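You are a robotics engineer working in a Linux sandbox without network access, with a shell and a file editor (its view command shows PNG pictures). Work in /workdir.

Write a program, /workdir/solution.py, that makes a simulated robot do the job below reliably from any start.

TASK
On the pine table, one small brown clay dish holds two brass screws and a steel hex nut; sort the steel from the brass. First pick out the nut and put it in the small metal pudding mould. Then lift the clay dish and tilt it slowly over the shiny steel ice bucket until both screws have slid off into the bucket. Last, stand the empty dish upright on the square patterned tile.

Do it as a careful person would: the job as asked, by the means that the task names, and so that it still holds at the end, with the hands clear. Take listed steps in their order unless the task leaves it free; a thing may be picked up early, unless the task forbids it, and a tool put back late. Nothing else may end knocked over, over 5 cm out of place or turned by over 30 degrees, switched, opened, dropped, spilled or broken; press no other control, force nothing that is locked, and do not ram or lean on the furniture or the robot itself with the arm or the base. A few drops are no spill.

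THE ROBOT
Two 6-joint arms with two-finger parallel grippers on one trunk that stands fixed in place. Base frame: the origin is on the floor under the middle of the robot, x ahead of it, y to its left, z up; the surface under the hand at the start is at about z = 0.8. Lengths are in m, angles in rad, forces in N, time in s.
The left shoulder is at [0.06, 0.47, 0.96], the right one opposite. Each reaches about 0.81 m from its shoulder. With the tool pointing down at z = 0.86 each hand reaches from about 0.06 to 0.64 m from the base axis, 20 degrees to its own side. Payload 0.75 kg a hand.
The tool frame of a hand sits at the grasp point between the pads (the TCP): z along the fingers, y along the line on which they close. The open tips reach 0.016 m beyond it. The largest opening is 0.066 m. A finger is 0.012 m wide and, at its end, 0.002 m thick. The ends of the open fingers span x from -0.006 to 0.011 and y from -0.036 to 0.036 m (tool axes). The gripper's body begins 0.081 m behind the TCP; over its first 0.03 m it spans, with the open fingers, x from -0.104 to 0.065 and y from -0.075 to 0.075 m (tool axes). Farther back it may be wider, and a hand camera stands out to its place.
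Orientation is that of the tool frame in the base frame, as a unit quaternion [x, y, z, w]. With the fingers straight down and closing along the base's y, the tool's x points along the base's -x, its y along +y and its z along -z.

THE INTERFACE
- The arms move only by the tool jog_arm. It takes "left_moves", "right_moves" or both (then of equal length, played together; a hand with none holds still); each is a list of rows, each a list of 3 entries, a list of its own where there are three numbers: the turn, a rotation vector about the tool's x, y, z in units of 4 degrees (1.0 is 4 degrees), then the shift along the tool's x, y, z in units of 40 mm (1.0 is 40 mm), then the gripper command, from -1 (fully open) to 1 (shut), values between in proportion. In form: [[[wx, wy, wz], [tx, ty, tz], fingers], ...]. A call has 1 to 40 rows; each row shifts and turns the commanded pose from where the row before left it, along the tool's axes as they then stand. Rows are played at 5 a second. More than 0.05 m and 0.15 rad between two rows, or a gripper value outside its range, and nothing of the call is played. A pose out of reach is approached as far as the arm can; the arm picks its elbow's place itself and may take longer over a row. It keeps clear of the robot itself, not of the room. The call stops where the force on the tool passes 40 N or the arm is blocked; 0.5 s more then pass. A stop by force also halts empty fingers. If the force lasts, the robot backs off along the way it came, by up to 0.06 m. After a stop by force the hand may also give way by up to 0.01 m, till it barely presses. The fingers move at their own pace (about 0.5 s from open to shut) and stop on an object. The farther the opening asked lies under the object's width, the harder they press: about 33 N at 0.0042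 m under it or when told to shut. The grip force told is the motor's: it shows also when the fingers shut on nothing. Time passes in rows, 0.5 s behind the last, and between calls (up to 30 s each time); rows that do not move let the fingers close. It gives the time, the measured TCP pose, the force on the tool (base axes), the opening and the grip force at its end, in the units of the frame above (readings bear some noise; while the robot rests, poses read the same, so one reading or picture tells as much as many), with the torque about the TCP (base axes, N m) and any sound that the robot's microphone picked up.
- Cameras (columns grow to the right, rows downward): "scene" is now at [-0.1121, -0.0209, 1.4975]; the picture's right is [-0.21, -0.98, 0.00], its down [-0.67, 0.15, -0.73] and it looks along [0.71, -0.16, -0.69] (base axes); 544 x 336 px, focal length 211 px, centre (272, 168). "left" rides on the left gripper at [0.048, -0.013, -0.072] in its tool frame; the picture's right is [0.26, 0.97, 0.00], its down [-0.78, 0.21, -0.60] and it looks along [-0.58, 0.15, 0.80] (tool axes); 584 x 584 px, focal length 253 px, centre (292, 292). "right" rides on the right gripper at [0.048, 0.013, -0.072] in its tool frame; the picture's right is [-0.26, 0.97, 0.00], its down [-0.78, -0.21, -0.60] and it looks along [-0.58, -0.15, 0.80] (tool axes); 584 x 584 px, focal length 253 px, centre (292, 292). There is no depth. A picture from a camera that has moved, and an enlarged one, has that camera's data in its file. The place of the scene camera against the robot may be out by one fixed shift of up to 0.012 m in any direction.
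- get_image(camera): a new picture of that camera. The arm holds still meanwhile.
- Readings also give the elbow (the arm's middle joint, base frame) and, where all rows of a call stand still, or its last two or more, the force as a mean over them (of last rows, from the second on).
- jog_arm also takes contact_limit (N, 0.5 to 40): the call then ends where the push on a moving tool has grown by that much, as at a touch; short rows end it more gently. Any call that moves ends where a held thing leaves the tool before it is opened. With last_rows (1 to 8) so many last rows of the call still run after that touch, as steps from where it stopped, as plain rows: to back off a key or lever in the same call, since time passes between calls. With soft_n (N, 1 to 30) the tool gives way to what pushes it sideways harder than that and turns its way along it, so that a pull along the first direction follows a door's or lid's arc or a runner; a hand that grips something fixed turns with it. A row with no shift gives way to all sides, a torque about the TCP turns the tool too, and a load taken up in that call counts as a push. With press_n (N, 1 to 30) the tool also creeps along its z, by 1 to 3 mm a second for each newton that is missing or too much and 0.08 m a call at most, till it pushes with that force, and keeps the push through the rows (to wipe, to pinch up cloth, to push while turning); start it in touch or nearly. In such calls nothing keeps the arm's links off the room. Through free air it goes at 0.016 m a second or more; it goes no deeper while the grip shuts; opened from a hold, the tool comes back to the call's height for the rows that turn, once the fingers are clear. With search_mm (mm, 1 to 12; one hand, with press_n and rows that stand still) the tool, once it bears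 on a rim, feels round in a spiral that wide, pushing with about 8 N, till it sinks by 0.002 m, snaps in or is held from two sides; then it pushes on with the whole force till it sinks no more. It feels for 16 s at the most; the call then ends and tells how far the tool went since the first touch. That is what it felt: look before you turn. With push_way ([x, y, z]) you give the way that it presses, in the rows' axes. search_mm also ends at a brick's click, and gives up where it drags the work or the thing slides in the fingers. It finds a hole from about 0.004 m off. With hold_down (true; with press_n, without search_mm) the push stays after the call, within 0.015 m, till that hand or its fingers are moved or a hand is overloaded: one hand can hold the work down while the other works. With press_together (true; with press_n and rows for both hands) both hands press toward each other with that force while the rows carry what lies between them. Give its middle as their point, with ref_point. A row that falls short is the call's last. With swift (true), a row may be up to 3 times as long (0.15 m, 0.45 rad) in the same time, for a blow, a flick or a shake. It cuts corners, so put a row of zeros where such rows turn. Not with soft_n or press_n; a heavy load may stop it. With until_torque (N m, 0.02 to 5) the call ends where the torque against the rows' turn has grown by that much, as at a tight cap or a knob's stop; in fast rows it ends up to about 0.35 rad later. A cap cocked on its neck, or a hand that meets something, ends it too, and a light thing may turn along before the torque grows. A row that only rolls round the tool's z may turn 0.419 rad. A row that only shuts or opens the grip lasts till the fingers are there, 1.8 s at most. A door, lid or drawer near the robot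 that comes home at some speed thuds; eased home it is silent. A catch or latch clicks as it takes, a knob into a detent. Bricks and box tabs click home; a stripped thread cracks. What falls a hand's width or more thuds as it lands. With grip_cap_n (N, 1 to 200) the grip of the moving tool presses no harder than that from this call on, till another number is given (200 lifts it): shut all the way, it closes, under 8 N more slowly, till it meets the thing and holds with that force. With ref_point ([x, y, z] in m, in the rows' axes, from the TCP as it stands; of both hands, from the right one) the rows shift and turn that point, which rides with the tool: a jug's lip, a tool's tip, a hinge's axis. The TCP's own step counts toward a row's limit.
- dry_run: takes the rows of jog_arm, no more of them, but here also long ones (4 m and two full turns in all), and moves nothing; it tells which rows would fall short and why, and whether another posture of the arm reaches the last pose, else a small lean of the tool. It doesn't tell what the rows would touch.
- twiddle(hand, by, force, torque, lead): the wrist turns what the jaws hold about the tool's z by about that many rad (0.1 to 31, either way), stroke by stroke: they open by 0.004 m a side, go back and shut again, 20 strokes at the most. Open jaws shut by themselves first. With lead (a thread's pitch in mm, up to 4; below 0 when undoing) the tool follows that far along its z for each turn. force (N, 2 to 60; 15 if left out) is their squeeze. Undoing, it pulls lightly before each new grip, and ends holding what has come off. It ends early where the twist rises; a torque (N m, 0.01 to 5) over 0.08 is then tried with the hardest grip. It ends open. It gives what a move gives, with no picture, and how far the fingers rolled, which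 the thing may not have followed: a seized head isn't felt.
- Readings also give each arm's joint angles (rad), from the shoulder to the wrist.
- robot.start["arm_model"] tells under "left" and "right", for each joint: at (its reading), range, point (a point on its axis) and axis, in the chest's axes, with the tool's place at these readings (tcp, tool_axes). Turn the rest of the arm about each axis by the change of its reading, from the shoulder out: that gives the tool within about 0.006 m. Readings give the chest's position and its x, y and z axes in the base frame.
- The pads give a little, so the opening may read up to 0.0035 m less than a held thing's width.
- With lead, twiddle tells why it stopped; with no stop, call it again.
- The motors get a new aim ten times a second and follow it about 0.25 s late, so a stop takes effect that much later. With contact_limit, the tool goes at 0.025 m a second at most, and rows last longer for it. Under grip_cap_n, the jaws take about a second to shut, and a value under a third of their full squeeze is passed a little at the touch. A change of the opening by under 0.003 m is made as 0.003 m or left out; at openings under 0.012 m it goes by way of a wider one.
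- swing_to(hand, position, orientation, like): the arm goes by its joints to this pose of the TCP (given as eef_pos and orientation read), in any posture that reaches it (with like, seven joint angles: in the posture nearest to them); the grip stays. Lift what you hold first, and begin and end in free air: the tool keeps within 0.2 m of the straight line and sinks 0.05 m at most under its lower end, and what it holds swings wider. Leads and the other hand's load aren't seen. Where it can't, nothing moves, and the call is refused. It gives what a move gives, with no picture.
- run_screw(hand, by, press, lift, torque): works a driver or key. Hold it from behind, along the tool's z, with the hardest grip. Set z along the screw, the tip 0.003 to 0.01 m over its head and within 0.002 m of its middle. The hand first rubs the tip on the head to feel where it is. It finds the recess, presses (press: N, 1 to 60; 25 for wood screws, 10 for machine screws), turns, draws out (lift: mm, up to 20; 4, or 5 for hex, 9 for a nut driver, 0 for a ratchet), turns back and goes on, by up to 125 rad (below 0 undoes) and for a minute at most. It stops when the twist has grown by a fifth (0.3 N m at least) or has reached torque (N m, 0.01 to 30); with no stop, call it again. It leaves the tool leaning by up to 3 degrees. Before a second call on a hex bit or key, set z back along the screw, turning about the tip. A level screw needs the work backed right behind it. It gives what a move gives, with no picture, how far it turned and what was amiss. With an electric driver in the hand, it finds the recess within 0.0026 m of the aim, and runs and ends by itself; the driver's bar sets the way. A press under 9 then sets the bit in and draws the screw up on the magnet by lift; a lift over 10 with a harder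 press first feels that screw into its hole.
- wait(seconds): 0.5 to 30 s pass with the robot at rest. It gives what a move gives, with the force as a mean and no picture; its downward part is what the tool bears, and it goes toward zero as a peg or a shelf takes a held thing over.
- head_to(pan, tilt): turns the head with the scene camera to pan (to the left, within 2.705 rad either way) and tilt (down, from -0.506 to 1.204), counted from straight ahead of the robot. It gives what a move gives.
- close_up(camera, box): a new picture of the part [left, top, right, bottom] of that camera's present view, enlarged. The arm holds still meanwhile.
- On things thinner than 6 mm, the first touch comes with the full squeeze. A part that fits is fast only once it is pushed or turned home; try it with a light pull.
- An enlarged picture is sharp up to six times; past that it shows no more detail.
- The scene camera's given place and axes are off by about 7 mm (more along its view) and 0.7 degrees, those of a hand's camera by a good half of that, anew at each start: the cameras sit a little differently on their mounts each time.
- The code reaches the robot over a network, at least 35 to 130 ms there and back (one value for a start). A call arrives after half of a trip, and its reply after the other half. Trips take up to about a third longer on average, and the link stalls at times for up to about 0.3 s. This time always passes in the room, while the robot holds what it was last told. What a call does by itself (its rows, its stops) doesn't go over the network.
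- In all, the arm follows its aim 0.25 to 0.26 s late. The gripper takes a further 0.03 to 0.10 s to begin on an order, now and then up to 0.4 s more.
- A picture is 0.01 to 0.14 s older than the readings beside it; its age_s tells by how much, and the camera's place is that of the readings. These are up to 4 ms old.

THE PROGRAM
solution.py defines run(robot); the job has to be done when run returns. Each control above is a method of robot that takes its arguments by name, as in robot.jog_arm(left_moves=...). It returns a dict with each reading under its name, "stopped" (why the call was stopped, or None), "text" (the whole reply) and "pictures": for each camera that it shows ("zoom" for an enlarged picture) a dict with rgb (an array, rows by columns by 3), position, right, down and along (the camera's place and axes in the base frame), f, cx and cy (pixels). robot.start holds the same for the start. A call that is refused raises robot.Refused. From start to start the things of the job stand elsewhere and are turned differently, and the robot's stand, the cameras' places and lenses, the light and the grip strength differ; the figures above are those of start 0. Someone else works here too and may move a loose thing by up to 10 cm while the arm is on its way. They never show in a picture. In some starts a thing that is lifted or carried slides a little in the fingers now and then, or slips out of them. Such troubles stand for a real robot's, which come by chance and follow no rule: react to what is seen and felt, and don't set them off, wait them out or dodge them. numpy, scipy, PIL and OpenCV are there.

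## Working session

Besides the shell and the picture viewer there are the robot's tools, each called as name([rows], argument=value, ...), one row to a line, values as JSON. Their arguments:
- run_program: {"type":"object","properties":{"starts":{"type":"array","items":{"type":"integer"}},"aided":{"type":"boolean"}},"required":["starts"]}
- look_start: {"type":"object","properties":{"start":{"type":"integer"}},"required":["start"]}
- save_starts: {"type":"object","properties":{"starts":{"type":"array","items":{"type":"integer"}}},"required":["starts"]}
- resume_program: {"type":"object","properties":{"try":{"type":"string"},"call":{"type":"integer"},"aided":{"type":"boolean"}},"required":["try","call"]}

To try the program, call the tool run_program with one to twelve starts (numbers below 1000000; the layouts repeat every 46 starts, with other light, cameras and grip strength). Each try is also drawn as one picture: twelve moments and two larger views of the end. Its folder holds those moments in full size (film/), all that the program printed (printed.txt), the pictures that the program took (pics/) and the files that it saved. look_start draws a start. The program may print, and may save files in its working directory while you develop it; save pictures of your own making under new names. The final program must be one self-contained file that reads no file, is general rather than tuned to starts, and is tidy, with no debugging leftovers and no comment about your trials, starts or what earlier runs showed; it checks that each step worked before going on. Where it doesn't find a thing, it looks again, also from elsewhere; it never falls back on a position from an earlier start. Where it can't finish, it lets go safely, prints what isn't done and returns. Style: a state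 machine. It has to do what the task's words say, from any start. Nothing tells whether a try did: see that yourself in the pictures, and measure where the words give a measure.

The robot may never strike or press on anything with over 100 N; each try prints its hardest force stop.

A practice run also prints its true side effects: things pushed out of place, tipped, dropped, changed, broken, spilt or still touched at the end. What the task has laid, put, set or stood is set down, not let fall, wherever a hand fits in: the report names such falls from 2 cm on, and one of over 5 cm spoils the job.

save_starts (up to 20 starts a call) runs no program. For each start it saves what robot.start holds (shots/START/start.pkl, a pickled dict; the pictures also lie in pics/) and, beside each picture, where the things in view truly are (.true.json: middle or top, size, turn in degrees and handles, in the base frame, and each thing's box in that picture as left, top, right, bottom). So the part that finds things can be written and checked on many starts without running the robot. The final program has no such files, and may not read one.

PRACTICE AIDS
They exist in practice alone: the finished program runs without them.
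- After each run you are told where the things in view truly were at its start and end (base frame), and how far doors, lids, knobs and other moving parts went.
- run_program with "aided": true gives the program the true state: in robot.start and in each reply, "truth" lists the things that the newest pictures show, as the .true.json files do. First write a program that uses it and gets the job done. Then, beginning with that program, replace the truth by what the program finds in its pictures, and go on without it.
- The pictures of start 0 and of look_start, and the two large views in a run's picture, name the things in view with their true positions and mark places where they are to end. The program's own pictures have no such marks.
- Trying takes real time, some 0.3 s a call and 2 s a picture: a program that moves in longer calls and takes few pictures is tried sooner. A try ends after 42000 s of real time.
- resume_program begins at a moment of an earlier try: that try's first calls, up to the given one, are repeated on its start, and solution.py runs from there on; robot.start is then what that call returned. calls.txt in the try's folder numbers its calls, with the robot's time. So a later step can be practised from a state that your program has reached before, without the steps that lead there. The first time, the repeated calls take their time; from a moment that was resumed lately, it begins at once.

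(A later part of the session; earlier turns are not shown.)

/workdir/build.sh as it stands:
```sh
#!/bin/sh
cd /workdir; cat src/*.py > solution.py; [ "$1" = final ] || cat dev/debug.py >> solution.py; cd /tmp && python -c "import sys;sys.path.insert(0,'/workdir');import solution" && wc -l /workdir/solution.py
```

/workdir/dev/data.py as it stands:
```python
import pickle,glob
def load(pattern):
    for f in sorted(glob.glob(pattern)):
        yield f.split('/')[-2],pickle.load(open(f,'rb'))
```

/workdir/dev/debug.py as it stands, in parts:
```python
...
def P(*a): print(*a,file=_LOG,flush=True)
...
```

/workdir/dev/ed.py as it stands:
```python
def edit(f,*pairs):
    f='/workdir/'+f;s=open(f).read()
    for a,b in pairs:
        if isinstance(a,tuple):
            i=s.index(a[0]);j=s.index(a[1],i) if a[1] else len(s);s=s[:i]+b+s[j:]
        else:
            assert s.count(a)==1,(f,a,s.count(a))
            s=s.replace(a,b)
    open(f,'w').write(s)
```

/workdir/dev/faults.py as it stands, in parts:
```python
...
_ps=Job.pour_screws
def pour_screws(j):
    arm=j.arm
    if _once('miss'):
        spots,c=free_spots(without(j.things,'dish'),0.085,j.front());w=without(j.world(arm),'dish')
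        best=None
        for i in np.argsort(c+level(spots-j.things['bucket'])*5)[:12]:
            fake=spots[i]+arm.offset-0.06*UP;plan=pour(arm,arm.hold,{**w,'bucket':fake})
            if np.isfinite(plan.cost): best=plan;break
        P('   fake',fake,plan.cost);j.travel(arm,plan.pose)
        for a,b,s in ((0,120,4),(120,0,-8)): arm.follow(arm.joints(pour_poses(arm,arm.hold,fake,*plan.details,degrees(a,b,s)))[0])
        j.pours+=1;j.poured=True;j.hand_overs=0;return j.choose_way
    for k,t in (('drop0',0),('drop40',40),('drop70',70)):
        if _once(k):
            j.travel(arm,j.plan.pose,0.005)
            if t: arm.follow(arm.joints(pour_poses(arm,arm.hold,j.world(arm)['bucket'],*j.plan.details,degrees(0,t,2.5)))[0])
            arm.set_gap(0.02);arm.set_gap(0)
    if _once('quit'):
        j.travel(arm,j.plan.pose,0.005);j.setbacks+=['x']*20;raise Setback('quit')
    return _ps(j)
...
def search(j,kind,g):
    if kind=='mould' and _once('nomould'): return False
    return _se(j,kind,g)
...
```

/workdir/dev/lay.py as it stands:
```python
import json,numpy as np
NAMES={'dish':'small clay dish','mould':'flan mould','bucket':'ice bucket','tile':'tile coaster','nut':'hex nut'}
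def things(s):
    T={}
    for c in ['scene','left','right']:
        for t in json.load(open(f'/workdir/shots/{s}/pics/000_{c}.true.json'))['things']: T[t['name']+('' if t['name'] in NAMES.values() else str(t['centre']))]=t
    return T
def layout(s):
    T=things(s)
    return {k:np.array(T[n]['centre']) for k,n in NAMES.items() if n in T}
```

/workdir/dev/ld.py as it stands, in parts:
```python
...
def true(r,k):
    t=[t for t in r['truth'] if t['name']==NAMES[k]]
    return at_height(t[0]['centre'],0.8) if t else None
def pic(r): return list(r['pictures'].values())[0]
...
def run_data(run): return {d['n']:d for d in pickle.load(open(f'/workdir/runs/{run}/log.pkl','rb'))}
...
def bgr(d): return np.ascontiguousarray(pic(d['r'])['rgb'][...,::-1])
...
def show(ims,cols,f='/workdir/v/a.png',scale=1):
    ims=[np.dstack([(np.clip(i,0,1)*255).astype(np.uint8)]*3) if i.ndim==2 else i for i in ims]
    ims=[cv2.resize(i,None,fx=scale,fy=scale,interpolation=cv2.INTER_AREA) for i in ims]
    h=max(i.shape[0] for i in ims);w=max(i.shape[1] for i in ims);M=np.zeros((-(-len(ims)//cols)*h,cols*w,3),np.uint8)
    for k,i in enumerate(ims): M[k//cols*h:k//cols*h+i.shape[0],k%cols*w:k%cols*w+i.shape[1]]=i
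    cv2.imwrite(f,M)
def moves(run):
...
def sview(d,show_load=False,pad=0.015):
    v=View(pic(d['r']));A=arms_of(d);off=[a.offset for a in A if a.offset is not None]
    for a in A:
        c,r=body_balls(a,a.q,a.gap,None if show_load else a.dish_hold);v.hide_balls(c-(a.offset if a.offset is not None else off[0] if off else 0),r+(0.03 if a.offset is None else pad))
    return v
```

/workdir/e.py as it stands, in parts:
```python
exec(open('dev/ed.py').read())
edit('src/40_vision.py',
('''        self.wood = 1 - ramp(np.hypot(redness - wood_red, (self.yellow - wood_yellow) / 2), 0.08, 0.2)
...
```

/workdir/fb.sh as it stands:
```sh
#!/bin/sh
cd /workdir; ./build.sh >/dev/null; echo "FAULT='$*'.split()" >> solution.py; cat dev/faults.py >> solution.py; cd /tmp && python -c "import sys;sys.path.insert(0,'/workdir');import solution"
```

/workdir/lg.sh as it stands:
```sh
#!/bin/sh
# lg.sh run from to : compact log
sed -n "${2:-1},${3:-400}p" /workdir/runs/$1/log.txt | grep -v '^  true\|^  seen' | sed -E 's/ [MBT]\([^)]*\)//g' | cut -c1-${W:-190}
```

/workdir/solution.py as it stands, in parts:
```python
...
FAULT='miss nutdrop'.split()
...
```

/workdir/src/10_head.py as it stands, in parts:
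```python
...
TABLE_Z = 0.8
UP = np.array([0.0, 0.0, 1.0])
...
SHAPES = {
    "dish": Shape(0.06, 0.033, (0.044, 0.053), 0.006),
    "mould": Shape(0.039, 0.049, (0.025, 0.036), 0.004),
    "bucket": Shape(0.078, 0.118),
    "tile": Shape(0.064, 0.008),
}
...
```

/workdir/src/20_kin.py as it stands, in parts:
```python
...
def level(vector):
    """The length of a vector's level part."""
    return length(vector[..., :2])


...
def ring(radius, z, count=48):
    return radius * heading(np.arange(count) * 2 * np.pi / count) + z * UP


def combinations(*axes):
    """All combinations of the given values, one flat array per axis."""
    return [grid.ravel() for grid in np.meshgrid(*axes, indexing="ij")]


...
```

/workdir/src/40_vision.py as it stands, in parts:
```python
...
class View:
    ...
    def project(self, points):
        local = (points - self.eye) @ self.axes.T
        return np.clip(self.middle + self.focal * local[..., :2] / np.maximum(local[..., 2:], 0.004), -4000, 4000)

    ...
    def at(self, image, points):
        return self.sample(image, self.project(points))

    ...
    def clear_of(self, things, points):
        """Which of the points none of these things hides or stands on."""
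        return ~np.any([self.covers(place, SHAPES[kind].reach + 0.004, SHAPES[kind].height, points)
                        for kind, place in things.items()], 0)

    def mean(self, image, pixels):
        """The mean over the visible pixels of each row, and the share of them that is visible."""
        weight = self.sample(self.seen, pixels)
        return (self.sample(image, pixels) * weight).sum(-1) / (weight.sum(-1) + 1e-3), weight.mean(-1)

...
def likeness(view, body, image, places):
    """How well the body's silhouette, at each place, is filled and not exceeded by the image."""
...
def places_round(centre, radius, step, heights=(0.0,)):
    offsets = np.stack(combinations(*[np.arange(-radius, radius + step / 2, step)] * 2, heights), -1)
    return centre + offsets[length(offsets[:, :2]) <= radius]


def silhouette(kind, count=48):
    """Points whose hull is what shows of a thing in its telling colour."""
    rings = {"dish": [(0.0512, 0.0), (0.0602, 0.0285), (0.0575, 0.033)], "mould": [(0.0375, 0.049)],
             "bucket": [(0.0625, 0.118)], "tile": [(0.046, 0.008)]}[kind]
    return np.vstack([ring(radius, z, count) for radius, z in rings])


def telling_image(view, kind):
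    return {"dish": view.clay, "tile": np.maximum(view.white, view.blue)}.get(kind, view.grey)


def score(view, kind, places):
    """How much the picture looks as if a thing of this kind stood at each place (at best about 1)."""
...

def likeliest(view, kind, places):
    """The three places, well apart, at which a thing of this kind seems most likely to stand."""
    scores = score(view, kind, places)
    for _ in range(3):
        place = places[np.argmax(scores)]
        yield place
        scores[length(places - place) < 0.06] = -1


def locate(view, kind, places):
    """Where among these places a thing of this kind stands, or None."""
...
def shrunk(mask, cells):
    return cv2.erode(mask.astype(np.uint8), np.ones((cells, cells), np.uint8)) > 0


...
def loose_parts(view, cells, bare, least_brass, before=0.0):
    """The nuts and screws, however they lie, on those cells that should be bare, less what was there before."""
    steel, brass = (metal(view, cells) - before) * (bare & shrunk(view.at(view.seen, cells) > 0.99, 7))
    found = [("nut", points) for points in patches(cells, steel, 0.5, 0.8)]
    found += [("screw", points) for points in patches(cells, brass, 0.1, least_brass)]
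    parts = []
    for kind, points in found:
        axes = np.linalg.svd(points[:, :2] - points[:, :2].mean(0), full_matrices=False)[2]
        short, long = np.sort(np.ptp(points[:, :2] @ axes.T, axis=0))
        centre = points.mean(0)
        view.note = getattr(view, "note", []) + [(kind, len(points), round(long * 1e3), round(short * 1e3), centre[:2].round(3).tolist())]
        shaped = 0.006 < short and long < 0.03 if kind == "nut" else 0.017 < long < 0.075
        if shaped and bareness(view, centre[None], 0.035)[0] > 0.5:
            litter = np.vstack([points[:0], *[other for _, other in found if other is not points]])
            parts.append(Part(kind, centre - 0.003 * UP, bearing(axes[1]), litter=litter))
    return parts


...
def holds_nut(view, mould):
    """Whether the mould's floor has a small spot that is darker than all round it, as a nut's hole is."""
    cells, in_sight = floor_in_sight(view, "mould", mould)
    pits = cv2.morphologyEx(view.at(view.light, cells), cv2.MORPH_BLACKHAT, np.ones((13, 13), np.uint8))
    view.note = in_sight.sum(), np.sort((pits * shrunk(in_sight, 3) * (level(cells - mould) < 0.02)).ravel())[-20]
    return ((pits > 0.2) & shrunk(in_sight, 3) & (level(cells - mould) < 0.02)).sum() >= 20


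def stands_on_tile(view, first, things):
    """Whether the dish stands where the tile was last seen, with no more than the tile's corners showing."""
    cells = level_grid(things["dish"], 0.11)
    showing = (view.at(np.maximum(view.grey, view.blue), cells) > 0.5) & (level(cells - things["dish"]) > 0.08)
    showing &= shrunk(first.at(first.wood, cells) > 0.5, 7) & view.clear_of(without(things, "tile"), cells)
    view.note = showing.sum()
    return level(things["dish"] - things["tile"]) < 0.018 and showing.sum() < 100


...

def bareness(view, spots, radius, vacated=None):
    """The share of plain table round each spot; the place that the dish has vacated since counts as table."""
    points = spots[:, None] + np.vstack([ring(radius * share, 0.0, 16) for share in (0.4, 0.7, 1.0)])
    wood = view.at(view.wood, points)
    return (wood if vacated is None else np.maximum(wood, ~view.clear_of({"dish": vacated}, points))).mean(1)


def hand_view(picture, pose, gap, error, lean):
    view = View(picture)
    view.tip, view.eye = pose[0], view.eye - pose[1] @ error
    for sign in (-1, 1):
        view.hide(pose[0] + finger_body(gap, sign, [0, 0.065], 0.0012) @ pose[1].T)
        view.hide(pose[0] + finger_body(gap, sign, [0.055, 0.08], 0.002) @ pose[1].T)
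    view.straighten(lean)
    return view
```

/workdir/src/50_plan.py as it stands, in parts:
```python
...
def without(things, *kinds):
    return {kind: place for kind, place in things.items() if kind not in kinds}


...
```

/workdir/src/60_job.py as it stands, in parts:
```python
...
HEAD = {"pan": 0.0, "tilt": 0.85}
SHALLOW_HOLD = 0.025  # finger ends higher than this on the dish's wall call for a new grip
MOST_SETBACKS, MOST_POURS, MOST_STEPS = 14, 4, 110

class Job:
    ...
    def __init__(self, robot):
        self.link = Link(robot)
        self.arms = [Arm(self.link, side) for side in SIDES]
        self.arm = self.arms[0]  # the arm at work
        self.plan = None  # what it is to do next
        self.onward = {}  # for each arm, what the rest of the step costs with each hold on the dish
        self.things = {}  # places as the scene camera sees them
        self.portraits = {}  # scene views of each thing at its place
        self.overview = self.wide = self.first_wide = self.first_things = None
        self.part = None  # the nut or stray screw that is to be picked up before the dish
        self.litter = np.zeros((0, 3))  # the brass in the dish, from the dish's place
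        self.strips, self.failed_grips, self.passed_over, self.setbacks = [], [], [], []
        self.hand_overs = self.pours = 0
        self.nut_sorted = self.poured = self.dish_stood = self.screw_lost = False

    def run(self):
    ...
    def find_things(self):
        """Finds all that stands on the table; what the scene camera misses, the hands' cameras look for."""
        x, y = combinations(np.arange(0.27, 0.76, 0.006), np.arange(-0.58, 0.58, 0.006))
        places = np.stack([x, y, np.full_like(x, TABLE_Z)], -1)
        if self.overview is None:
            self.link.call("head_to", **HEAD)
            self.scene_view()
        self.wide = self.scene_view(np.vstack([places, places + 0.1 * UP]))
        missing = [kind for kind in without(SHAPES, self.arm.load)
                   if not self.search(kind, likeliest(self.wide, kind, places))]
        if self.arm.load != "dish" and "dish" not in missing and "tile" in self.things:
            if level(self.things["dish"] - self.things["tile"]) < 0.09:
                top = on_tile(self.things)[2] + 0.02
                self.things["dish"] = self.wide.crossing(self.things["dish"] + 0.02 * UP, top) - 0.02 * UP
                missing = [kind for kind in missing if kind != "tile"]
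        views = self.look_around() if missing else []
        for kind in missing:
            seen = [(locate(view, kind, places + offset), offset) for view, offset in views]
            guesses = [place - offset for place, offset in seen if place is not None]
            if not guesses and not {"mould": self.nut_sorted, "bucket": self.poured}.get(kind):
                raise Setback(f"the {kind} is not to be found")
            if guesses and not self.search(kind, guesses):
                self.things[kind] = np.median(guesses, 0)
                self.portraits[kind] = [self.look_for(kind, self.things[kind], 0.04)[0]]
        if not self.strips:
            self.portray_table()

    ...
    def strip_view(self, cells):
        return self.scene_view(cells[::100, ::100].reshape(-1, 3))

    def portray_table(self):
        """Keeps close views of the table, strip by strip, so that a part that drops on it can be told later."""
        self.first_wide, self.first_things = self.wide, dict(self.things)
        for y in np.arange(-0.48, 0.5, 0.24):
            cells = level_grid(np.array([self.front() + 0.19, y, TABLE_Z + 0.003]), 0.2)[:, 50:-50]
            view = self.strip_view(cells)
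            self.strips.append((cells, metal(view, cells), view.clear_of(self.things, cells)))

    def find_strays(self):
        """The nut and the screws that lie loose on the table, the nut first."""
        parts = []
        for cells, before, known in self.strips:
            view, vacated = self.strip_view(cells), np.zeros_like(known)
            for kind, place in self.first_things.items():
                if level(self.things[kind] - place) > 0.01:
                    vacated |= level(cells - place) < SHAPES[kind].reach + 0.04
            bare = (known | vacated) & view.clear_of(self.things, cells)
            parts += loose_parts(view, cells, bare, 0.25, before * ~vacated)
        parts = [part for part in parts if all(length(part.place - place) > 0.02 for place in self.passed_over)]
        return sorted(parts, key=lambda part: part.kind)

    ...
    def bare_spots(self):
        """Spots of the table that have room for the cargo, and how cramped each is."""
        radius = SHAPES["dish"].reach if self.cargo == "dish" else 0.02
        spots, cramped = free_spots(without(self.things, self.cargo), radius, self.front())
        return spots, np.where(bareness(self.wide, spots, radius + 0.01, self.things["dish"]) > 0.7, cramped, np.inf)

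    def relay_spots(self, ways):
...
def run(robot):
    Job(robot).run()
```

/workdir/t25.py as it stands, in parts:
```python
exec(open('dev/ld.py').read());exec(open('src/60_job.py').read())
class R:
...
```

```bash
cd /workdir && python - <<'E'
exec(open('dev/ed.py').read())
edit('src/40_vision.py',(('    view.note = in_sight.sum(), np.sort','def stands_on_tile('),'''    pits *= shrunk(in_sight, 5) & (level(cells - mould) < 0.02)
    view.note = in_sight.sum(), np.sort(pits.ravel())[-20]
    return (pits > 0.25).sum() >= 20


'''),
('''def likeliest(view, kind, places):''','''def likeliest(view, kind, places):'''))
edit('src/60_job.py',
('''        missing = [kind for kind in without(SHAPES, self.arm.load)
                   if not self.search(kind, likeliest(self.wide, kind, places))]
''','''        regions = {kind: places for kind in without(SHAPES, self.arm.load)}
        for kind in without(self.things, "dish"):
            regions[kind] = places[level(places - self.things[kind]) < FARTHEST_MOVE]
        missing = [kind for kind in regions if not self.search(kind, likeliest(self.wide, kind, regions[kind]))]
'''),
('locate(view, kind, places + offset)','locate(view, kind, regions[kind] + offset)'),
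('MOST_SETBACKS, MOST_POURS','FARTHEST_MOVE = 0.17  # how far from its last place a thing is looked for\nMOST_SETBACKS, MOST_POURS'))
edit('dev/faults.py',("        P('   fake',fake,plan.cost);","        if best is None: return _ps(j)\n        P('   fake',fake,plan.cost);"),('[:12]','[:40]'))
E
python - <<'E'
exec(open('/workdir/dev/ld.py').read())
O=pickle.load(open('/workdir/v/moulds.pkl','rb'))
print([(o['run'],o['state'],holds_nut(o['view'],o['p']),round(float(o['view'].note[1]),2)) for o in O if not o['has'] and not o['load']])
print(min((holds_nut(o['view'],o['p']),o['view'].note[1])[1] for o in O if o['has']))
E
for s in 9 26 31; do echo == $s; W=170 ./lg.sh 020_start$s 1 900 | grep  '^[A-Z]\|FAULT\|SETB\|loose\|STOP\|gap#.* 0.000 \|heard\|fake' | grep -v '^CHOOSE\|^RECOVER' | sed -E 's/ t=[0-9]+//; s/ tip .*//' | tr '\n' '|' | sed 's/  */ /g'; echo; done
```

```text
[('018_start16', 'seek_nut', np.False_, 0.02), ('018_start9', 'seek_nut', np.True_, 0.55), ('018_start9', 'seek_nut', np.True_, 0.56), ('019_start18', 'seek_nut', np.True_, 0.6), ('020_start24', 'seek_nut', np.False_, 0.05), ('020_start9', 'seek_nut', np.False_, 0.04)]
0.501813
== 9
SURVEY #0 left|PICK_PART #17 left| gap#35 0.000 -> 0.0181 32.8| ** FAULT nutdrop| !! SETBACK in set_gap : the nut slipped from the fingers|SURVEY #42 left| loose#52 [('nut', 305, 21, 21, [0.378, 0.023])] -> []|SEEK_NUT #54 left|SURVEY #73 left| loose#82 [('nut', 308, 21, 21, [0.378, 0.023])] -> [('nut', [0.378, 0.023])]|PICK_PART #84 left| loose#91 [('nut', 265, 19, 20, [0.363, 0.022])] -> []| loose#97 [('nut', 170, 19, 16, [0.356, 0.022]), ('screw', 65, 9, 8, [0.357, 0.019])] -> [('nut', [0.356, 0.022])]| loose#100 [('nut', 225, 19, 19, [0.358, 0.02]), ('screw', 72, 9, 9, [0.358, 0.019])] -> [('nut', [0.358, 0.02])]| gap#108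 0.000 -> 0.0165 33.0|PUT_PART #109 left| gap#122 0.000 -> 0.0000 23.3|SURVEY #124 left|PICK_DISH #136 left| gap#151 0.000 -> 0.0041 33.0| ** FAULT miss| fake [0.499 0.02 0.74 ] 2.037997188501377| STOP 155 stopped in row 32 (left hand): the force on the tool passed its limit at 40 N (the readings are from after the| 155 ['heard: thud']|HAND_OVER #158 left|SURVEY #171 left| loose#181 [('screw', 265, 41, 11, [0.542, 0.035]), ('screw', 260, 41, 11, [0.58, 0.046])] -> [('screw', [0.542, 0.035]), ('screw', [0.58, 0.046])]|PICK_PART #183 left| loose#190 [('screw', 89, 27, 4, [0.439, -0.003]), ('screw', 213, 40, 9, [0.514, 0.032]), ('screw', 131, 24, 5, [0.555, 0.04])] -> [('screw', [0.439, -0.003]), ('screw| loose#195 [('screw', 225, 41, 9, [0.508, 0.032]), ('screw', 89, 11, 8, [0.534, 0.054])] -> [('screw', [0.508, 0.032])]| loose#198 [('screw', 246, 42, 9, [0.51, 0.031]), ('screw', 96, 12, 10, [0.535, 0.054])] -> [('screw', [0.51, 0.031])]| gap#208 0.000 -> 0.0057 32.9|PUT_PART #209 left| gap#222 0.000 -> 0.0000 25.9|SURVEY #223 left| loose#233 [('screw', 265, 41, 12, [0.58, 0.046])] -> [('screw', [0.58, 0.046])]|PICK_PART #235 left| loose#242 [('screw', 207, 40, 9, [0.553, 0.04])] -> [('screw', [0.553, 0.04])]| loose#246 [('screw', 262, 40, 10, [0.546, 0.041])] -> [('screw', [0.546, 0.041])]| loose#250 [('screw', 260, 40, 11, [0.545, 0.042])] -> [('screw', [0.545, 0.042])]| gap#261 0.000 -> 0.0057 32.8|PUT_PART #262 left| gap#274 0.000 -> 0.0000 25.9|SURVEY #275 left|PICK_DISH #287 left| gap#302 0.000 -> 0.0041 32.8|POUR_SCREWS #304 left|HAND_OVER #313 left|SURVEY #326 left|PICK_DISH #338 right| gap#352 0.000 -> 0.0041 32.8|STAND_DISH #354 right|SURVEY #366 right|END True True True ['the nut slipped from the fingers']|
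== 26
SURVEY #0 left|PICK_PART #17 left| gap#34 0.000 -> 0.0182 33.4| ** FAULT nutdrop| !! SETBACK in set_gap : the nut slipped from the fingers|SURVEY #41 left| loose#51 [('nut', 261, 20, 19, [0.428, 0.119])] -> [('nut', [0.428, 0.119])]| loose#52 [('nut', 261, 19, 20, [0.428, 0.119])] -> []|PICK_PART #53 left| loose#60 [('nut', 272, 19, 19, [0.404, 0.131])] -> []| loose#63 [('nut', 197, 19, 16, [0.403, 0.127])] -> [('nut', [0.403, 0.127])]| gap#73 0.000 -> 0.0164 33.1|PUT_PART #74 left| gap#87 0.000 -> 0.0000 23.0|SURVEY #89 left|PICK_DISH #101 left| gap#115 0.000 -> 0.0040 33.0| ** FAULT miss| fake [0.451 0.112 0.742] 0.6164714162410024|HAND_OVER #121 left|SURVEY #134 left| loose#144 [('screw', 235, 41, 9, [0.468, 0.139])] -> [('screw', [0.468, 0.139])]| loose#145 [('screw', 250, 41, 9, [0.467, 0.139]), ('screw', 257, 41, 10, [0.512, 0.162])] -> [('screw', [0.467, 0.139]), ('screw', [0.512, 0.162])]|PICK_PART #146 left| loose#153 [('screw', 189, 34, 7, [0.447, 0.154]), ('screw', 197, 36, 7, [0.489, 0.181])] -> [('screw', [0.447, 0.154]), ('screw', [0.489, 0.181])]| loose#156 [('screw', 199, 36, 8, [0.447, 0.148]), ('screw', 127, 22, 9, [0.484, 0.166])] -> [('screw', [0.447, 0.148]), ('screw', [0.484, 0.166])]| loose#159 [('screw', 210, 35, 7, [0.447, 0.148]), ('screw', 97, 16, 9, [0.483, 0.163])] -> [('screw', [0.447, 0.148])]| gap#166 0.000 -> 0.0068 33.1|PUT_PART #167 left| gap#180 0.000 -> 0.0000 25.6|SURVEY #181 left| loose#192 [('screw', 259, 41, 10, [0.512, 0.162])] -> [('screw', [0.512, 0.162])]|PICK_PART #193 left| loose#200 [('screw', 203, 39, 8, [0.491, 0.173])] -> [('screw', [0.491, 0.173])]| loose#203 [('screw', 219, 39, 9, [0.49, 0.172])] -> [('screw', [0.49, 0.172])]| gap#214 0.000 -> 0.0068 33.3|PUT_PART #215 left| gap#228 0.000 -> 0.0000 25.5|SURVEY #229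 left|PICK_DISH #241 left| gap#256 0.000 -> 0.0040 33.4|POUR_SCREWS #258 left| 263 ['heard: thud, thud']|HAND_OVER #267 left|SURVEY #280 left|PICK_DISH #292 right| gap#308 0.000 -> 0.0040 32.8|STAND_DISH #310 right|SURVEY #323 right|END True True True ['the nut slipped from the fingers']|
== 31
SURVEY #0 left|PICK_PART #17 left| gap#33 0.000 -> 0.0188 33.5| ** FAULT nutdrop| !! SETBACK in set_gap : the nut slipped from the fingers|SURVEY #40 left| loose#50 [('nut', 246, 18, 18, [0.378, 0.101])] -> [('nut', [0.378, 0.101])]| loose#51 [('nut', 247, 19, 19, [0.378, 0.101]), ('screw', 110, 15, 17, [0.378, 0.095])] -> []|PICK_PART #52 left| loose#59 [('nut', 286, 20, 21, [0.372, 0.112])] -> []| loose#63 [('nut', 184, 20, 15, [0.369, 0.109]), ('screw', 66, 9, 9, [0.366, 0.109])] -> [('nut', [0.369, 0.109])]| gap#71 0.000 -> 0.0165 32.2|PUT_PART #72 left| gap#84 0.000 -> 0.0000 23.1|SURVEY #86 left|PICK_DISH #98 left| gap#112 0.000 -> 0.0069 33.3| STOP 113 stopped in row 9 (left hand): the held thing left the tool; the commanded pose is now the measured one| !! SETBACK in glide : the dish slipped from the fingers|SURVEY #116 left|PICK_DISH #128 left| gap#143 0.000 -> 0.0040 33.3| ** FAULT miss| fake [0.407 0.054 0.745] 0.32415493811086854| STOP 146 stopped in row 8 (left hand): the held thing left the tool; the commanded pose is now the measured one|SURVEY #149 left|PICK_DISH #161 left| gap#175 0.000 -> 0.0073 32.8|POUR_SCREWS #177 left| 182 ['heard: thud, thud']|HAND_OVER #186 left|SURVEY #199 left|PICK_DISH #211 right| gap#226 0.000 -> 0.0040 32.7|STAND_DISH #228 right|SURVEY #239 right|END True True True ['the nut slipped from the fingers', 'the dish slipped from the fingers', 'the dish slipped from the fingers']|
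```

```bash
cd /workdir && python - <<'E'
exec(open('dev/ed.py').read())
edit('src/40_vision.py',('''        shaped = 0.006 < short and long < 0.03 if kind == "nut" else 0.017 < long < 0.075
''','''        shaped = short > 0.0055 and (long < 0.03 if kind == "nut" else 0.017 < long < 0.075)
'''))
E
cat > sm.sh <<'E'
#!/bin/sh
# sm.sh run... : one-line story
for r in "$@"; do echo "== $r"; grep '^[A-Z]\|FAULT\|SETB\|STOP\|heard\|fake\|holds_nut\|stands_on\|Error' /workdir/runs/$r/log.txt | grep -v '^CHOOSE\|^RECOVER' | sed -E 's/ t=[0-9]+//; s/ tip .*//; s/stopped in row//; s/; the commanded.*//; s/ \(the readings.*//; s/ (left|right)$//;s/!! SETBACK in/!!/' | tr '\n' '|' | sed 's/  */ /g' | cut -c1-${W:-900}; echo; done
E
chmod +x sm.sh; ./fb.sh blind nomould offtile nutin
```

```text
(no output)
```

run_program(starts=[24,25,28], aided=true)

```text
start 24: the program ran to its end; ended at 287 s after 250 calls; force stops 0; side effects: none; picture: runs/021_start24/film.png
truly, at the start (base frame, m): hex nut middle [0.458, -0.04, 0.81], turned 93.0 degrees; flan mould middle [0.339, 0.096, 0.824], turned -118.0 degrees; small clay dish middle [0.447, -0.04, 0.817], turned 90.0 degrees; ice bucket middle [0.487, 0.13, 0.859], turned 90.0 degrees; brass screw middle [0.439, -0.017, 0.81], turned 89.0 degrees; brass screw middle [0.446, -0.06, 0.81], turned 96.0 degrees; tile coaster middle [0.382, -0.199, 0.804], turned -64.0 degrees
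truly, at the end (base frame, m): hex nut middle [0.344, 0.109, 0.808], turned 115.0 degrees; flan mould middle [0.339, 0.096, 0.824], turned -118.0 degrees; small clay dish middle [0.376, -0.198, 0.825], turned -39.0 degrees; ice bucket middle [0.487, 0.13, 0.859], turned 90.0 degrees; tile coaster middle [0.382, -0.199, 0.804], turned -65.0 degrees
['the nut slipped from the fingers']

start 25: the program ran to its end; ended at 308 s after 260 calls; force stops 0; side effects: none; picture: runs/021_start25/film.png
truly, at the start (base frame, m): flan mould middle [0.425, 0.156, 0.824], turned 151.0 degrees; small clay dish middle [0.52, 0.018, 0.817], turned 90.0 degrees; ice bucket middle [0.56, 0.188, 0.859], turned 90.0 degrees; tile coaster middle [0.422, -0.157, 0.804], turned -150.0 degrees
truly, at the end (base frame, m): hex nut middle [0.425, 0.155, 0.808], turned 40.0 degrees; flan mould middle [0.425, 0.156, 0.824], turned 151.0 degrees; small clay dish middle [0.423, -0.153, 0.825], turned -8.0 degrees; ice bucket middle [0.56, 0.188, 0.859], turned 90.0 degrees; tile coaster middle [0.422, -0.157, 0.804], turned -150.0 degrees
truly, parts that move: olive pitter lever turns from 0 (shut) to 80 (open) degrees: -0 at the start, -0 to -0 on the way, -0 at the end
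['the nut slipped from the fingers']

start 28: the program ran to its end; ended at 278 s after 250 calls; force stops 0; side effects: none; picture: runs/021_start28/film.png
truly, at the start (base frame, m): hex nut middle [0.531, 0.02, 0.81], turned 93.0 degrees; flan mould middle [0.34, 0.215, 0.824], turned 170.0 degrees; small clay dish middle [0.52, 0.02, 0.817], turned 90.0 degrees; ice bucket middle [0.56, 0.19, 0.859], turned 90.0 degrees; brass screw middle [0.519, 0.0, 0.81], turned 96.0 degrees; tile coaster middle [0.535, -0.141, 0.804], turned -125.0 degrees
truly, at the end (base frame, m): flan mould middle [0.34, 0.215, 0.824], turned 170.0 degrees; small clay dish middle [0.533, -0.142, 0.825], turned 48.0 degrees; ice bucket middle [0.56, 0.19, 0.859], turned 90.0 degrees; tile coaster middle [0.535, -0.141, 0.804], turned -125.0 degrees
['the nut slipped from the fingers']
```

```bash
cd /workdir && ./sm.sh 021_start24 021_start25 021_start28
```

```text
== 021_start24
SURVEY #0| ** FAULT nomould| ** FAULT blind|SEEK_NUT #32|PICK_PART #42| ** FAULT nutin| !! set_gap : the nut slipped from the fingers|SURVEY #67|SEEK_NUT #79| holds_nut True 2451 1.09|SURVEY #98|PICK_DISH #109|POUR_SCREWS #129| 134 ['heard: thud, thud']|HAND_OVER #138|SURVEY #149| stands_on_tile False 3 [ 42.2 161.9 0. ]|PICK_DISH #161| ** FAULT offtile|SURVEY #195| stands_on_tile False 2 [13. 18.1 8. ]|PICK_DISH #209|STAND_DISH #224|SURVEY #236| stands_on_tile True 0 [-3.5 1.2 8. ]|END True True True ['the nut slipped from the fingers']|

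== 021_start25
SURVEY #0| ** FAULT nomould| ** FAULT blind|SEEK_NUT #32|PICK_PART #51| ** FAULT nutin| !! set_gap : the nut slipped from the fingers|SURVEY #82|SEEK_NUT #94| holds_nut True 2311 0.62|SURVEY #113|PICK_DISH #124|POUR_SCREWS #141| 146 ['heard: thud, thud']|HAND_OVER #150|SURVEY #163| stands_on_tile False 0 [-38.2 170. -0. ]|PICK_DISH #175| ** FAULT offtile|SURVEY #204| stands_on_tile False 17 [15.3 17.9 8. ]|PICK_DISH #218|STAND_DISH #233|SURVEY #246| stands_on_tile True 0 [-0.4 2.9 8. ]|END True True True ['the nut slipped from the fingers']|

== 021_start28
SURVEY #0| ** FAULT nomould| ** FAULT blind|SEEK_NUT #32|PICK_PART #44| ** FAULT nutin| !! set_gap : the nut slipped from the fingers|SURVEY #65|SEEK_NUT #77| holds_nut True 2434 0.55|SURVEY #98|PICK_DISH #109|POUR_SCREWS #129| 134 ['heard: thud, thud']|HAND_OVER #138|SURVEY #151| stands_on_tile False 0 [-127.8 165.7 0. ]|PICK_DISH #163| ** FAULT offtile|SURVEY #193| stands_on_tile False 18 [22.4 18.7 8. ]|PICK_DISH #207|STAND_DISH #223|SURVEY #236| stands_on_tile True 0 [ 1.1 -0.3 8. ]|END True True True ['the nut slipped from the fingers']|
```

```bash
cd /workdir && ./fb.sh quit
```

```text
(no output)
```

run_program(starts=[29], aided=true)

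```text
start 29: the program ran to its end; ended at 114 s after 91 calls; force stops 0; side effects: none; picture: runs/022_start29/film.png
truly, at the start (base frame, m): hex nut middle [0.531, -0.074, 0.81], turned 93.0 degrees; flan mould middle [0.363, 0.077, 0.824], turned -170.0 degrees; small clay dish middle [0.52, -0.074, 0.817], turned 90.0 degrees; ice bucket middle [0.56, 0.207, 0.859], turned 97.0 degrees; brass screw middle [0.512, -0.051, 0.81], turned 89.0 degrees; brass screw middle [0.519, -0.094, 0.81], turned 96.0 degrees; tile coaster middle [0.394, -0.234, 0.804], turned -114.0 degrees
truly, at the end (base frame, m): flan mould middle [0.364, 0.076, 0.824], turned -170.0 degrees; small clay dish middle [0.563, 0.0, 0.817], turned 89.0 degrees; ice bucket middle [0.56, 0.207, 0.859], turned 97.0 degrees; brass screw middle [0.551, 0.02, 0.81], turned 86.0 degrees; brass screw middle [0.561, -0.02, 0.81], turned 94.0 degrees; tile coaster middle [0.394, -0.234, 0.804], turned -114.0 degrees
truly, parts that move: almond cracker lever turns from 0 (shut) to 80 (open) degrees: -0 at the start, -0 to -0 on the way, -0 at the end; citrus press lever turns from 0 (shut) to 80 (open) degrees: -0 at the start, -0 to -0 on the way, -0 at the end
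Not done: the screws are not both in the bucket; the dish is not on the tile
Setbacks: x; x; x; x; x; x; x; x; x; x; x; x; x; x; x; x; x; x; x; x; quit
```

```bash
cd /workdir && ./fb.sh drop0
```

```text
(no output)
```

run_program(starts=[32,35], aided=true)

```text
start 32: the program ran to its end; ended at 571 s after 540 calls; force stops 0; side effects: kernel dish tipped; almond dish was pushed out of place; almond was pushed out of place; flan mould was pushed out of place; almond was pushed out of place; almond was pushed out of place; picture: runs/023_start32/film.png
truly, at the start (base frame, m): hex nut middle [0.581, 0.003, 0.81], turned 93.0 degrees; flan mould middle [0.46, 0.214, 0.824], turned -88.0 degrees; small clay dish middle [0.57, 0.003, 0.817], turned 90.0 degrees; ice bucket middle [0.616, 0.212, 0.859], turned 90.0 degrees; brass screw middle [0.562, 0.026, 0.81], turned 89.0 degrees; brass screw middle [0.569, -0.017, 0.81], turned 96.0 degrees; tile coaster middle [0.572, -0.277, 0.804], turned -86.0 degrees
truly, at the end (base frame, m): flan mould middle [0.356, 0.311, 0.824], turned -53.0 degrees; small clay dish middle [0.553, 0.153, 0.853], turned 127.0 degrees; ice bucket middle [0.617, 0.212, 0.859], turned 91.0 degrees; brass screw middle [0.514, 0.101, 0.804], turned 18.0 degrees; brass screw middle [0.545, 0.098, 0.803], turned 53.0 degrees; tile coaster middle [0.572, -0.277, 0.804], turned -86.0 degrees
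Not done: the screws are not both in the bucket; the dish is not on the tile
Setbacks: the dish slipped from the fingers; the screw or the dish is out of reach; the dish or the bucket is out of reach; the dish or the bucket is out of reach; the dish is not to be found; the dish or the bucket is out of reach; the left camera does not find the dish standing; the screw or the dish is out of reach; the left camera does not find the dish standing; the left camera does not find the dish standing; the left camera does not find the dish standing; the left camera does not find the dish standing; the left camera does not find the dish standing; the left camera does not find the dish standing

start 35: the program ran to its end; ended at 426 s after 390 calls; force stops 0; side effects: kernel dish tipped; kernel dish was dropped, not set down; picture: runs/023_start35/film.png
truly, at the start (base frame, m): hex nut middle [0.531, 0.038, 0.81], turned 93.0 degrees; flan mould middle [0.384, 0.172, 0.824], turned -117.0 degrees; small clay dish middle [0.52, 0.038, 0.817], turned 90.0 degrees; ice bucket middle [0.56, 0.208, 0.859], turned 90.0 degrees; brass screw middle [0.512, 0.061, 0.81], turned 89.0 degrees; brass screw middle [0.519, 0.018, 0.81], turned 96.0 degrees; tile coaster middle [0.509, -0.172, 0.804], turned -169.0 degrees
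truly, at the end (base frame, m): flan mould middle [0.384, 0.172, 0.824], turned -117.0 degrees; small clay dish middle [0.504, 0.162, 0.854], turned 130.0 degrees; ice bucket middle [0.563, 0.21, 0.859], turned 90.0 degrees; brass screw middle [0.447, -0.104, 0.804], turned -54.0 degrees; brass screw middle [0.485, 0.069, 0.803], turned -120.0 degrees; tile coaster middle [0.509, -0.172, 0.804], turned -169.0 degrees
Not done: the screws are not both in the bucket; the dish is not on the tile
Setbacks: the dish slipped from the fingers; the screw or the dish is out of reach; the dish is not to be found; the dish is not to be found; the dish is not to be found; the dish is not to be found; the screw or the dish is out of reach; the left camera does not find the dish standing; the left camera does not find the dish standing; the dish is not to be found; the dish is not to be found; the dish is not to be found; the left camera does not find the dish standing; the left camera does not find the dish standing
```

```bash
cd /workdir && W=1500 ./sm.sh 022_start29 023_start32 023_start35
```

```text
== 022_start29
SURVEY #0|PICK_PART #17|PUT_PART #32| holds_nut True 2354 1.43|SURVEY #48|PICK_DISH #55| ** FAULT quit|GIVE_UP #72|SURVEY #73|END True False False ['x', 'x', 'x', 'x', 'x', 'x', 'x', 'x', 'x', 'x', 'x', 'x', 'x', 'x', 'x', 'x', 'x', 'x', 'x', 'x', 'quit']|

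== 023_start32
SURVEY #0|PICK_PART #17|PUT_PART #37| holds_nut True 2366 0.97|SURVEY #52|PICK_DISH #59| ** FAULT drop0| !! set_gap : the dish slipped from the fingers|SURVEY #82| !! choose_pinch : the screw or the dish is out of reach|SURVEY #109| !! choose_dish_grip : the dish or the bucket is out of reach|SURVEY #135| !! choose_dish_grip : the dish or the bucket is out of reach|SURVEY #161| !! find_things : the dish is not to be found|SURVEY #179| !! choose_dish_grip : the dish or the bucket is out of reach|SURVEY #205|PICK_DISH #230| !! sight : the left camera does not find the dish standing|SURVEY #238| !! choose_pinch : the screw or the dish is out of reach|SURVEY #266|PICK_DISH #291| !! sight : the left camera does not find the dish standing|SURVEY #299|PICK_DISH #325|POUR_SCREWS #347| 353 ['heard: thud, thud, thud, thud']|HAND_OVER #357|SURVEY #368| stands_on_tile False 0 [-27.3 437.8 0. ]|PICK_DISH #394| !! sight : the left camera does not find the dish standing|SURVEY #402| stands_on_tile False 0 [-18.3 423.5 0. ]|PICK_DISH #429| !! sight : the left camera does not find the dish standing|SURVEY #437| stands_on_tile False 0 [-26.7 437.6 0. ]|PICK_DISH #463| !! sight : the left camera does not find the dish standing|SURVEY #471| stands_on_tile False 0 [-25.7 436.8 0. ]|PICK_DISH #497| !! sight : the left camera does not find the dish standing|SURVEY #505| stands_on_tile False 0 [-26.6 438. 0. ]|PICK_DISH #531| !! sight : the left camera does not find the dish standing|GIVE_UP #538|EN

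== 023_start35
SURVEY #0|PICK_PART #17|PUT_PART #31| holds_nut True 2451 0.83|SURVEY #46|PICK_DISH #53| ** FAULT drop0| 71 ['heard: thud']| !! set_gap : the dish slipped from the fingers|SURVEY #75| !! choose_pinch : the screw or the dish is out of reach|SURVEY #102| !! find_things : the dish is not to be found|SURVEY #120| !! find_things : the dish is not to be found|SURVEY #138| !! find_things : the dish is not to be found|SURVEY #156| !! find_things : the dish is not to be found|SURVEY #174| !! choose_pinch : the screw or the dish is out of reach|SURVEY #200|PICK_DISH #225| !! sight : the left camera does not find the dish standing|SURVEY #233|PICK_DISH #259| !! sight : the left camera does not find the dish standing|SURVEY #267| !! find_things : the dish is not to be found|SURVEY #286| !! find_things : the dish is not to be found|SURVEY #304| !! find_things : the dish is not to be found|SURVEY #322|PICK_DISH #347| !! sight : the left camera does not find the dish standing|SURVEY #355|PICK_DISH #381| !! sight : the left camera does not find the dish standing|GIVE_UP #388|END True False False ['the dish slipped from the fingers', 'the screw or the dish is out of reach', 'the dish is not to be found', 'the dish is not to be found', 'the dish is not to be found', 'the dish is not to be found', 'the screw or the dish is out of reach', 'the left camera does not find the dish standing', 'the left camera does not find the dish standing', 'the dish is not to be found', 'the dish is not to be fou
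```

```bash
cd /workdir && cat > t36.py <<'E'
exec(open('dev/ld.py').read())
import glob
x,y=combinations(np.arange(0.27,0.76,0.006),np.arange(-0.58,0.58,0.006));places=np.stack([x,y,np.full_like(x,0.8)],-1)
R={k:[] for k in SHAPES}
for f in sorted(glob.glob('runs/01[5-9]_*')+glob.glob('runs/02[0-3]_*')):
    run=f.split('/')[1]
    try: D=run_data(run)
    except Exception: continue
    d=[d for d in D.values() if d['cam']=='scene' and d['state']=='survey'][1];v=sview(d)
    for k in SHAPES:
        t=true(d['r'],k)
        if t is None: continue
        s=score(v,k,places);near=level(places-t)<0.07
        R[k].append((round(float(s[near].max()),2),round(float(s[~near].max()),2),run,places[~near][np.argmax(s[~near])][:2].round(2).tolist()))
for k in R: print(k,len(R[k]),'min true',min(r[0] for r in R[k]),sorted(R[k],key=lambda r:r[0]-r[1])[:4])
E
python t36.py; python - <<'E' | head -5
exec(open('/workdir/dev/ld.py').read())
moves('023_start32')
E
```

```text
dish 50 min true 0.77 [(0.79, 0.57, '016_start23', [0.75, 0.17]), (0.77, 0.52, '019_start22', [0.29, -0.48]), (0.91, 0.53, '021_start28', [0.74, 0.34]), (0.9, 0.51, '019_start18', [0.74, 0.35])]
mould 50 min true 0.71 [(0.71, 0.48, '018_start9', [0.59, 0.58]), (0.74, 0.47, '020_start9', [0.59, 0.58]), (0.74, 0.46, '019_start9', [0.59, 0.58]), (0.8, 0.46, '021_start25', [0.66, -0.58])]
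bucket 50 min true 0.64 [(0.7, 0.42, '020_start26', [0.35, 0.21]), (0.65, 0.37, '019_start9', [0.35, 0.13]), (0.64, 0.35, '020_start9', [0.35, 0.13]), (0.65, 0.33, '018_start9', [0.35, 0.13])]
tile 50 min true 0.01 [(0.01, 0.03, '016_start15', [0.67, -0.21]), (0.18, 0.07, '016_start0', [0.67, -0.27]), (0.17, 0.06, '015_start0', [0.67, -0.27]), (0.48, 0.28, '016_start23', [0.75, -0.27])]
023_start32 flan mould moved [-103.   97.    0.] between 76 84 survey t 95.5 tips [array([0.52, 0.  , 0.84])]
```

```bash
cd /workdir && python - <<'E'
exec(open('dev/ed.py').read())
edit('src/40_vision.py',
('''    def mean(self, image, pixels):''','''    def under(self, things, points):
        """Which of the points these things stand on, or hide close behind them."""
        return np.any([~self.clear_of({kind: place}, points) & (level(points - place) < SHAPES[kind].reach + 0.04)
                       for kind, place in things.items()], 0)

    def mean(self, image, pixels):'''),
(('def bareness(','def hand_view('),'''def bareness(view, spots, radius, movable=None):
    """The share of plain table round each spot; what lies under the movable things counts as table."""
    points = spots[:, None] + np.vstack([ring(radius * share, 0.0, 16) for share in (0.4, 0.7, 1.0)])
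    return np.maximum(view.at(view.wood, points), view.under(movable or {}, points)).mean(1)


'''))
edit('src/60_job.py',
('''        x, y = combinations(np.arange(0.27, 0.76, 0.006), np.arange(-0.58, 0.58, 0.006))
        places = np.stack([x, y, np.full_like(x, TABLE_Z)], -1)
        if self.overview is None:''','''        if self.overview is None:'''),
('np.vstack([places, places + 0.1 * UP])','np.vstack([WORK_AREA, WORK_AREA + 0.1 * UP])'),
('''        regions = {kind: places for kind in without(SHAPES, self.arm.load)}
        for kind in without(self.things, "dish"):
            regions[kind] = places[level(places - self.things[kind]) < FARTHEST_MOVE]
''','''        regions = {kind: self.open_places for kind in without(SHAPES, self.arm.load)}
        for kind in without(self.things, "dish"):
            regions[kind] = self.open_places[level(self.open_places - self.things[kind]) < FARTHEST_MOVE]
'''),
('''        """Keeps close views of the table, strip by strip, so that a part that drops on it can be told later."""
        self.first_wide, self.first_things = self.wide, dict(self.things)
''','''        """Notes how the table looks at first, so that its clutter is never taken for a thing of the job."""
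        self.first_wide, self.first_things = self.wide, dict(self.things)
        self.open_places = WORK_AREA[bareness(self.wide, WORK_AREA, 0.04, self.things) > 0.6]
'''),
(('''        parts = []
        for cells, before, known''','            bare = (known'),'''        moved = {kind: place for kind, place in self.first_things.items() if level(self.things[kind] - place) > 0.01}
        parts = []
        for cells, before, known in self.strips:
            view = self.strip_view(cells)
            vacated = view.under(moved, cells)
'''),
('''        return spots, np.where(bareness(self.wide, spots, radius + 0.01, self.things["dish"]) > 0.7, cramped, np.inf)
''','''        bare = bareness(self.wide, spots, radius + 0.01, {"dish": self.things["dish"]})
        return spots, np.where(bare > 0.7, cramped, np.inf)
'''),
('SHALLOW_HOLD =','WORK_AREA = np.stack(combinations(np.arange(0.27, 0.76, 0.006), np.arange(-0.58, 0.58, 0.006), [TABLE_Z]), -1)\nSHALLOW_HOLD ='),
('''        self.part = None  #''','''        self.open_places = WORK_AREA  # where the things of the job may stand
        self.part = None  #'''))
E
./build.sh; cat > t37.py <<'E'
exec(open('dev/ld.py').read())
ims=[]
for run in('016_start15','016_start0','016_start23','019_start9'):
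    D=run_data(run);S=[d for d in D.values() if d['cam']=='scene' and d['state']=='survey'];d=S[1];v=sview(d);t=true(d['r'],'tile')
    print(run,[ (x['n'],x['cam']) for x in D.values()][2:16],v.focal)
    c=v.project(t).astype(int);ims.append(cv2.resize(bgr(d)[c[1]-30:c[1]+30,c[0]-30:c[0]+30],None,fx=4,fy=4))
    ims.append(cv2.resize(v.blue[c[1]-30:c[1]+30,c[0]-30:c[0]+30],None,fx=4,fy=4))
show(ims,4)
E
python t37.py | cut -c1-300
```

```text
1734 /workdir/solution.py
016_start15 [(6, 'scene'), (7, 'scene'), (8, 'scene'), (9, 'scene'), (10, 'scene'), (11, 'scene'), (12, 'scene'), (13, 'scene'), (16, 'scene'), (17, 'scene'), (18, 'scene'), (19, 'scene'), (20, 'right'), (24, 'right')] 327.1
016_start0 [(6, 'scene'), (7, 'scene'), (8, 'scene'), (9, 'scene'), (10, 'scene'), (11, 'scene'), (12, 'scene'), (15, 'scene'), (16, 'scene'), (17, 'scene'), (18, 'scene'), (19, 'right'), (23, 'right'), (30, 'scene')] 327.1
016_start23 [(6, 'scene'), (7, 'scene'), (8, 'scene'), (9, 'scene'), (10, 'scene'), (11, 'scene'), (12, 'scene'), (15, 'scene'), (16, 'scene'), (17, 'scene'), (18, 'scene'), (19, 'right'), (22, 'right'), (32, 'scene')] 327.3
019_start9 [(6, 'scene'), (7, 'scene'), (8, 'scene'), (9, 'scene'), (10, 'scene'), (11, 'scene'), (12, 'scene'), (13, 'scene'), (15, 'left'), (17, 'left'), (20, 'right'), (22, 'right'), (24, 'scene'), (25, 'scene')] 326.8
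```

View /workdir/v/a.png

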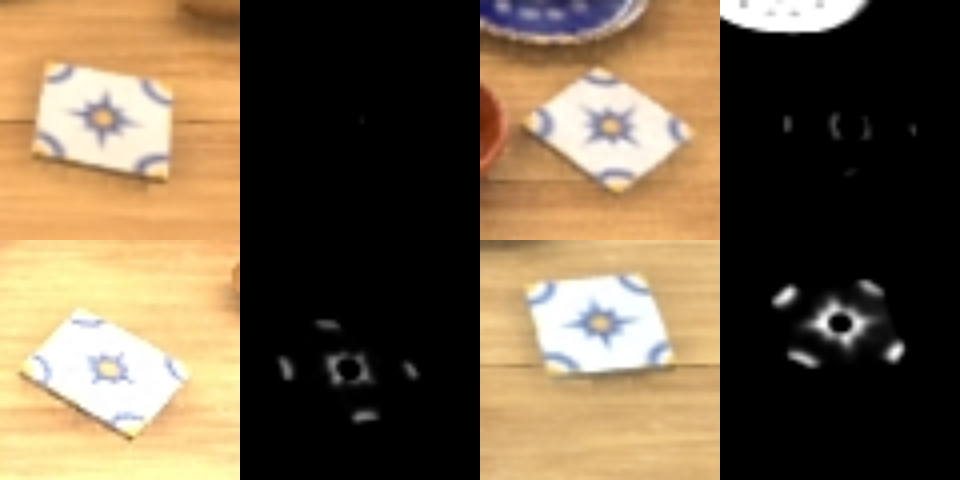

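```bash
cd /workdir && cat > t38.py <<'E'
exec(open('dev/ld.py').read())
import glob
def feats(v,rgb,p,h):
    c=np.log(cv2.GaussianBlur(rgb.astype(np.float32),(0,0),0.7)+6);cool=c[...,2]-c[...,0]
    ar=lambda im,rs:v.mean(im,v.project(p[None,None]+np.vstack([ring(r,h,12) for r in rs])[None]))[0][0]
    return [ar(v.light,[.028,.034])-ar(v.light,[.011,.015]),ar(cool,[.011,.015])-ar(cool,[.028,.034]),ar(v.white,[.028,.034])]
R={}
for f in sorted(glob.glob('runs/01[5-9]_*')+glob.glob('runs/02[0-3]_*')):
    run=f.split('/')[1]
    try: D=run_data(run)
    except Exception: continue
    S=[d for d in D.values() if d['cam']=='scene' and d['state']=='survey'][1:22]
    for i,d in enumerate(S):
        v=sview(d)
        for k in('tile','mould'):
            t=true(d['r'],k)
            if t is None or not (np.abs(v.project(t)-[272,168])<[180,100]).all() or level(t-(true(d['r'],'dish') if true(d['r'],'dish') is not None else 0))<0.1: continue
            pl=places_round(t,0.04,0.006 if v.focal<400 else 0.004);s=likeness(v,silhouette(k,16),telling_image(v,k),pl);p=pl[np.argmax(s)]
            R.setdefault((k,v.focal<400),[]).append(feats(v,pic(d['r'])['rgb'],p,SHAPES[k].height)+[s.max()])
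for k in R: print(k,len(R[k]),np.percentile(R[k],[0,5,50,95,100],axis=0).T.round(2).tolist())
E
python t38.py
```

```text
('tile', True) 141 [[0.03, 0.12, 0.36, 0.43, 0.47], [0.01, 0.01, 0.1, 0.15, 0.19], [0.93, 1.0, 1.0, 1.0, 1.0], [0.56, 0.58, 0.73, 0.84, 0.85]]
('mould', True) 137 [[0.09, 0.14, 0.21, 0.27, 0.29], [0.01, 0.02, 0.05, 0.08, 0.09], [0.17, 0.25, 0.33, 0.42, 0.5], [0.71, 0.78, 0.93, 0.97, 0.99]]
('mould', False) 151 [[0.13, 0.16, 0.24, 0.3, 0.32], [-0.04, -0.04, -0.02, -0.0, 0.02], [0.35, 0.41, 0.48, 0.55, 0.58], [0.92, 0.93, 1.0, 1.0, 1.0]]
('tile', False) 172 [[0.16, 0.19, 0.39, 0.45, 0.47], [-0.02, 0.08, 0.22, 0.34, 0.34], [0.98, 1.0, 1.0, 1.0, 1.0], [0.66, 0.7, 0.82, 0.88, 0.92]]
```

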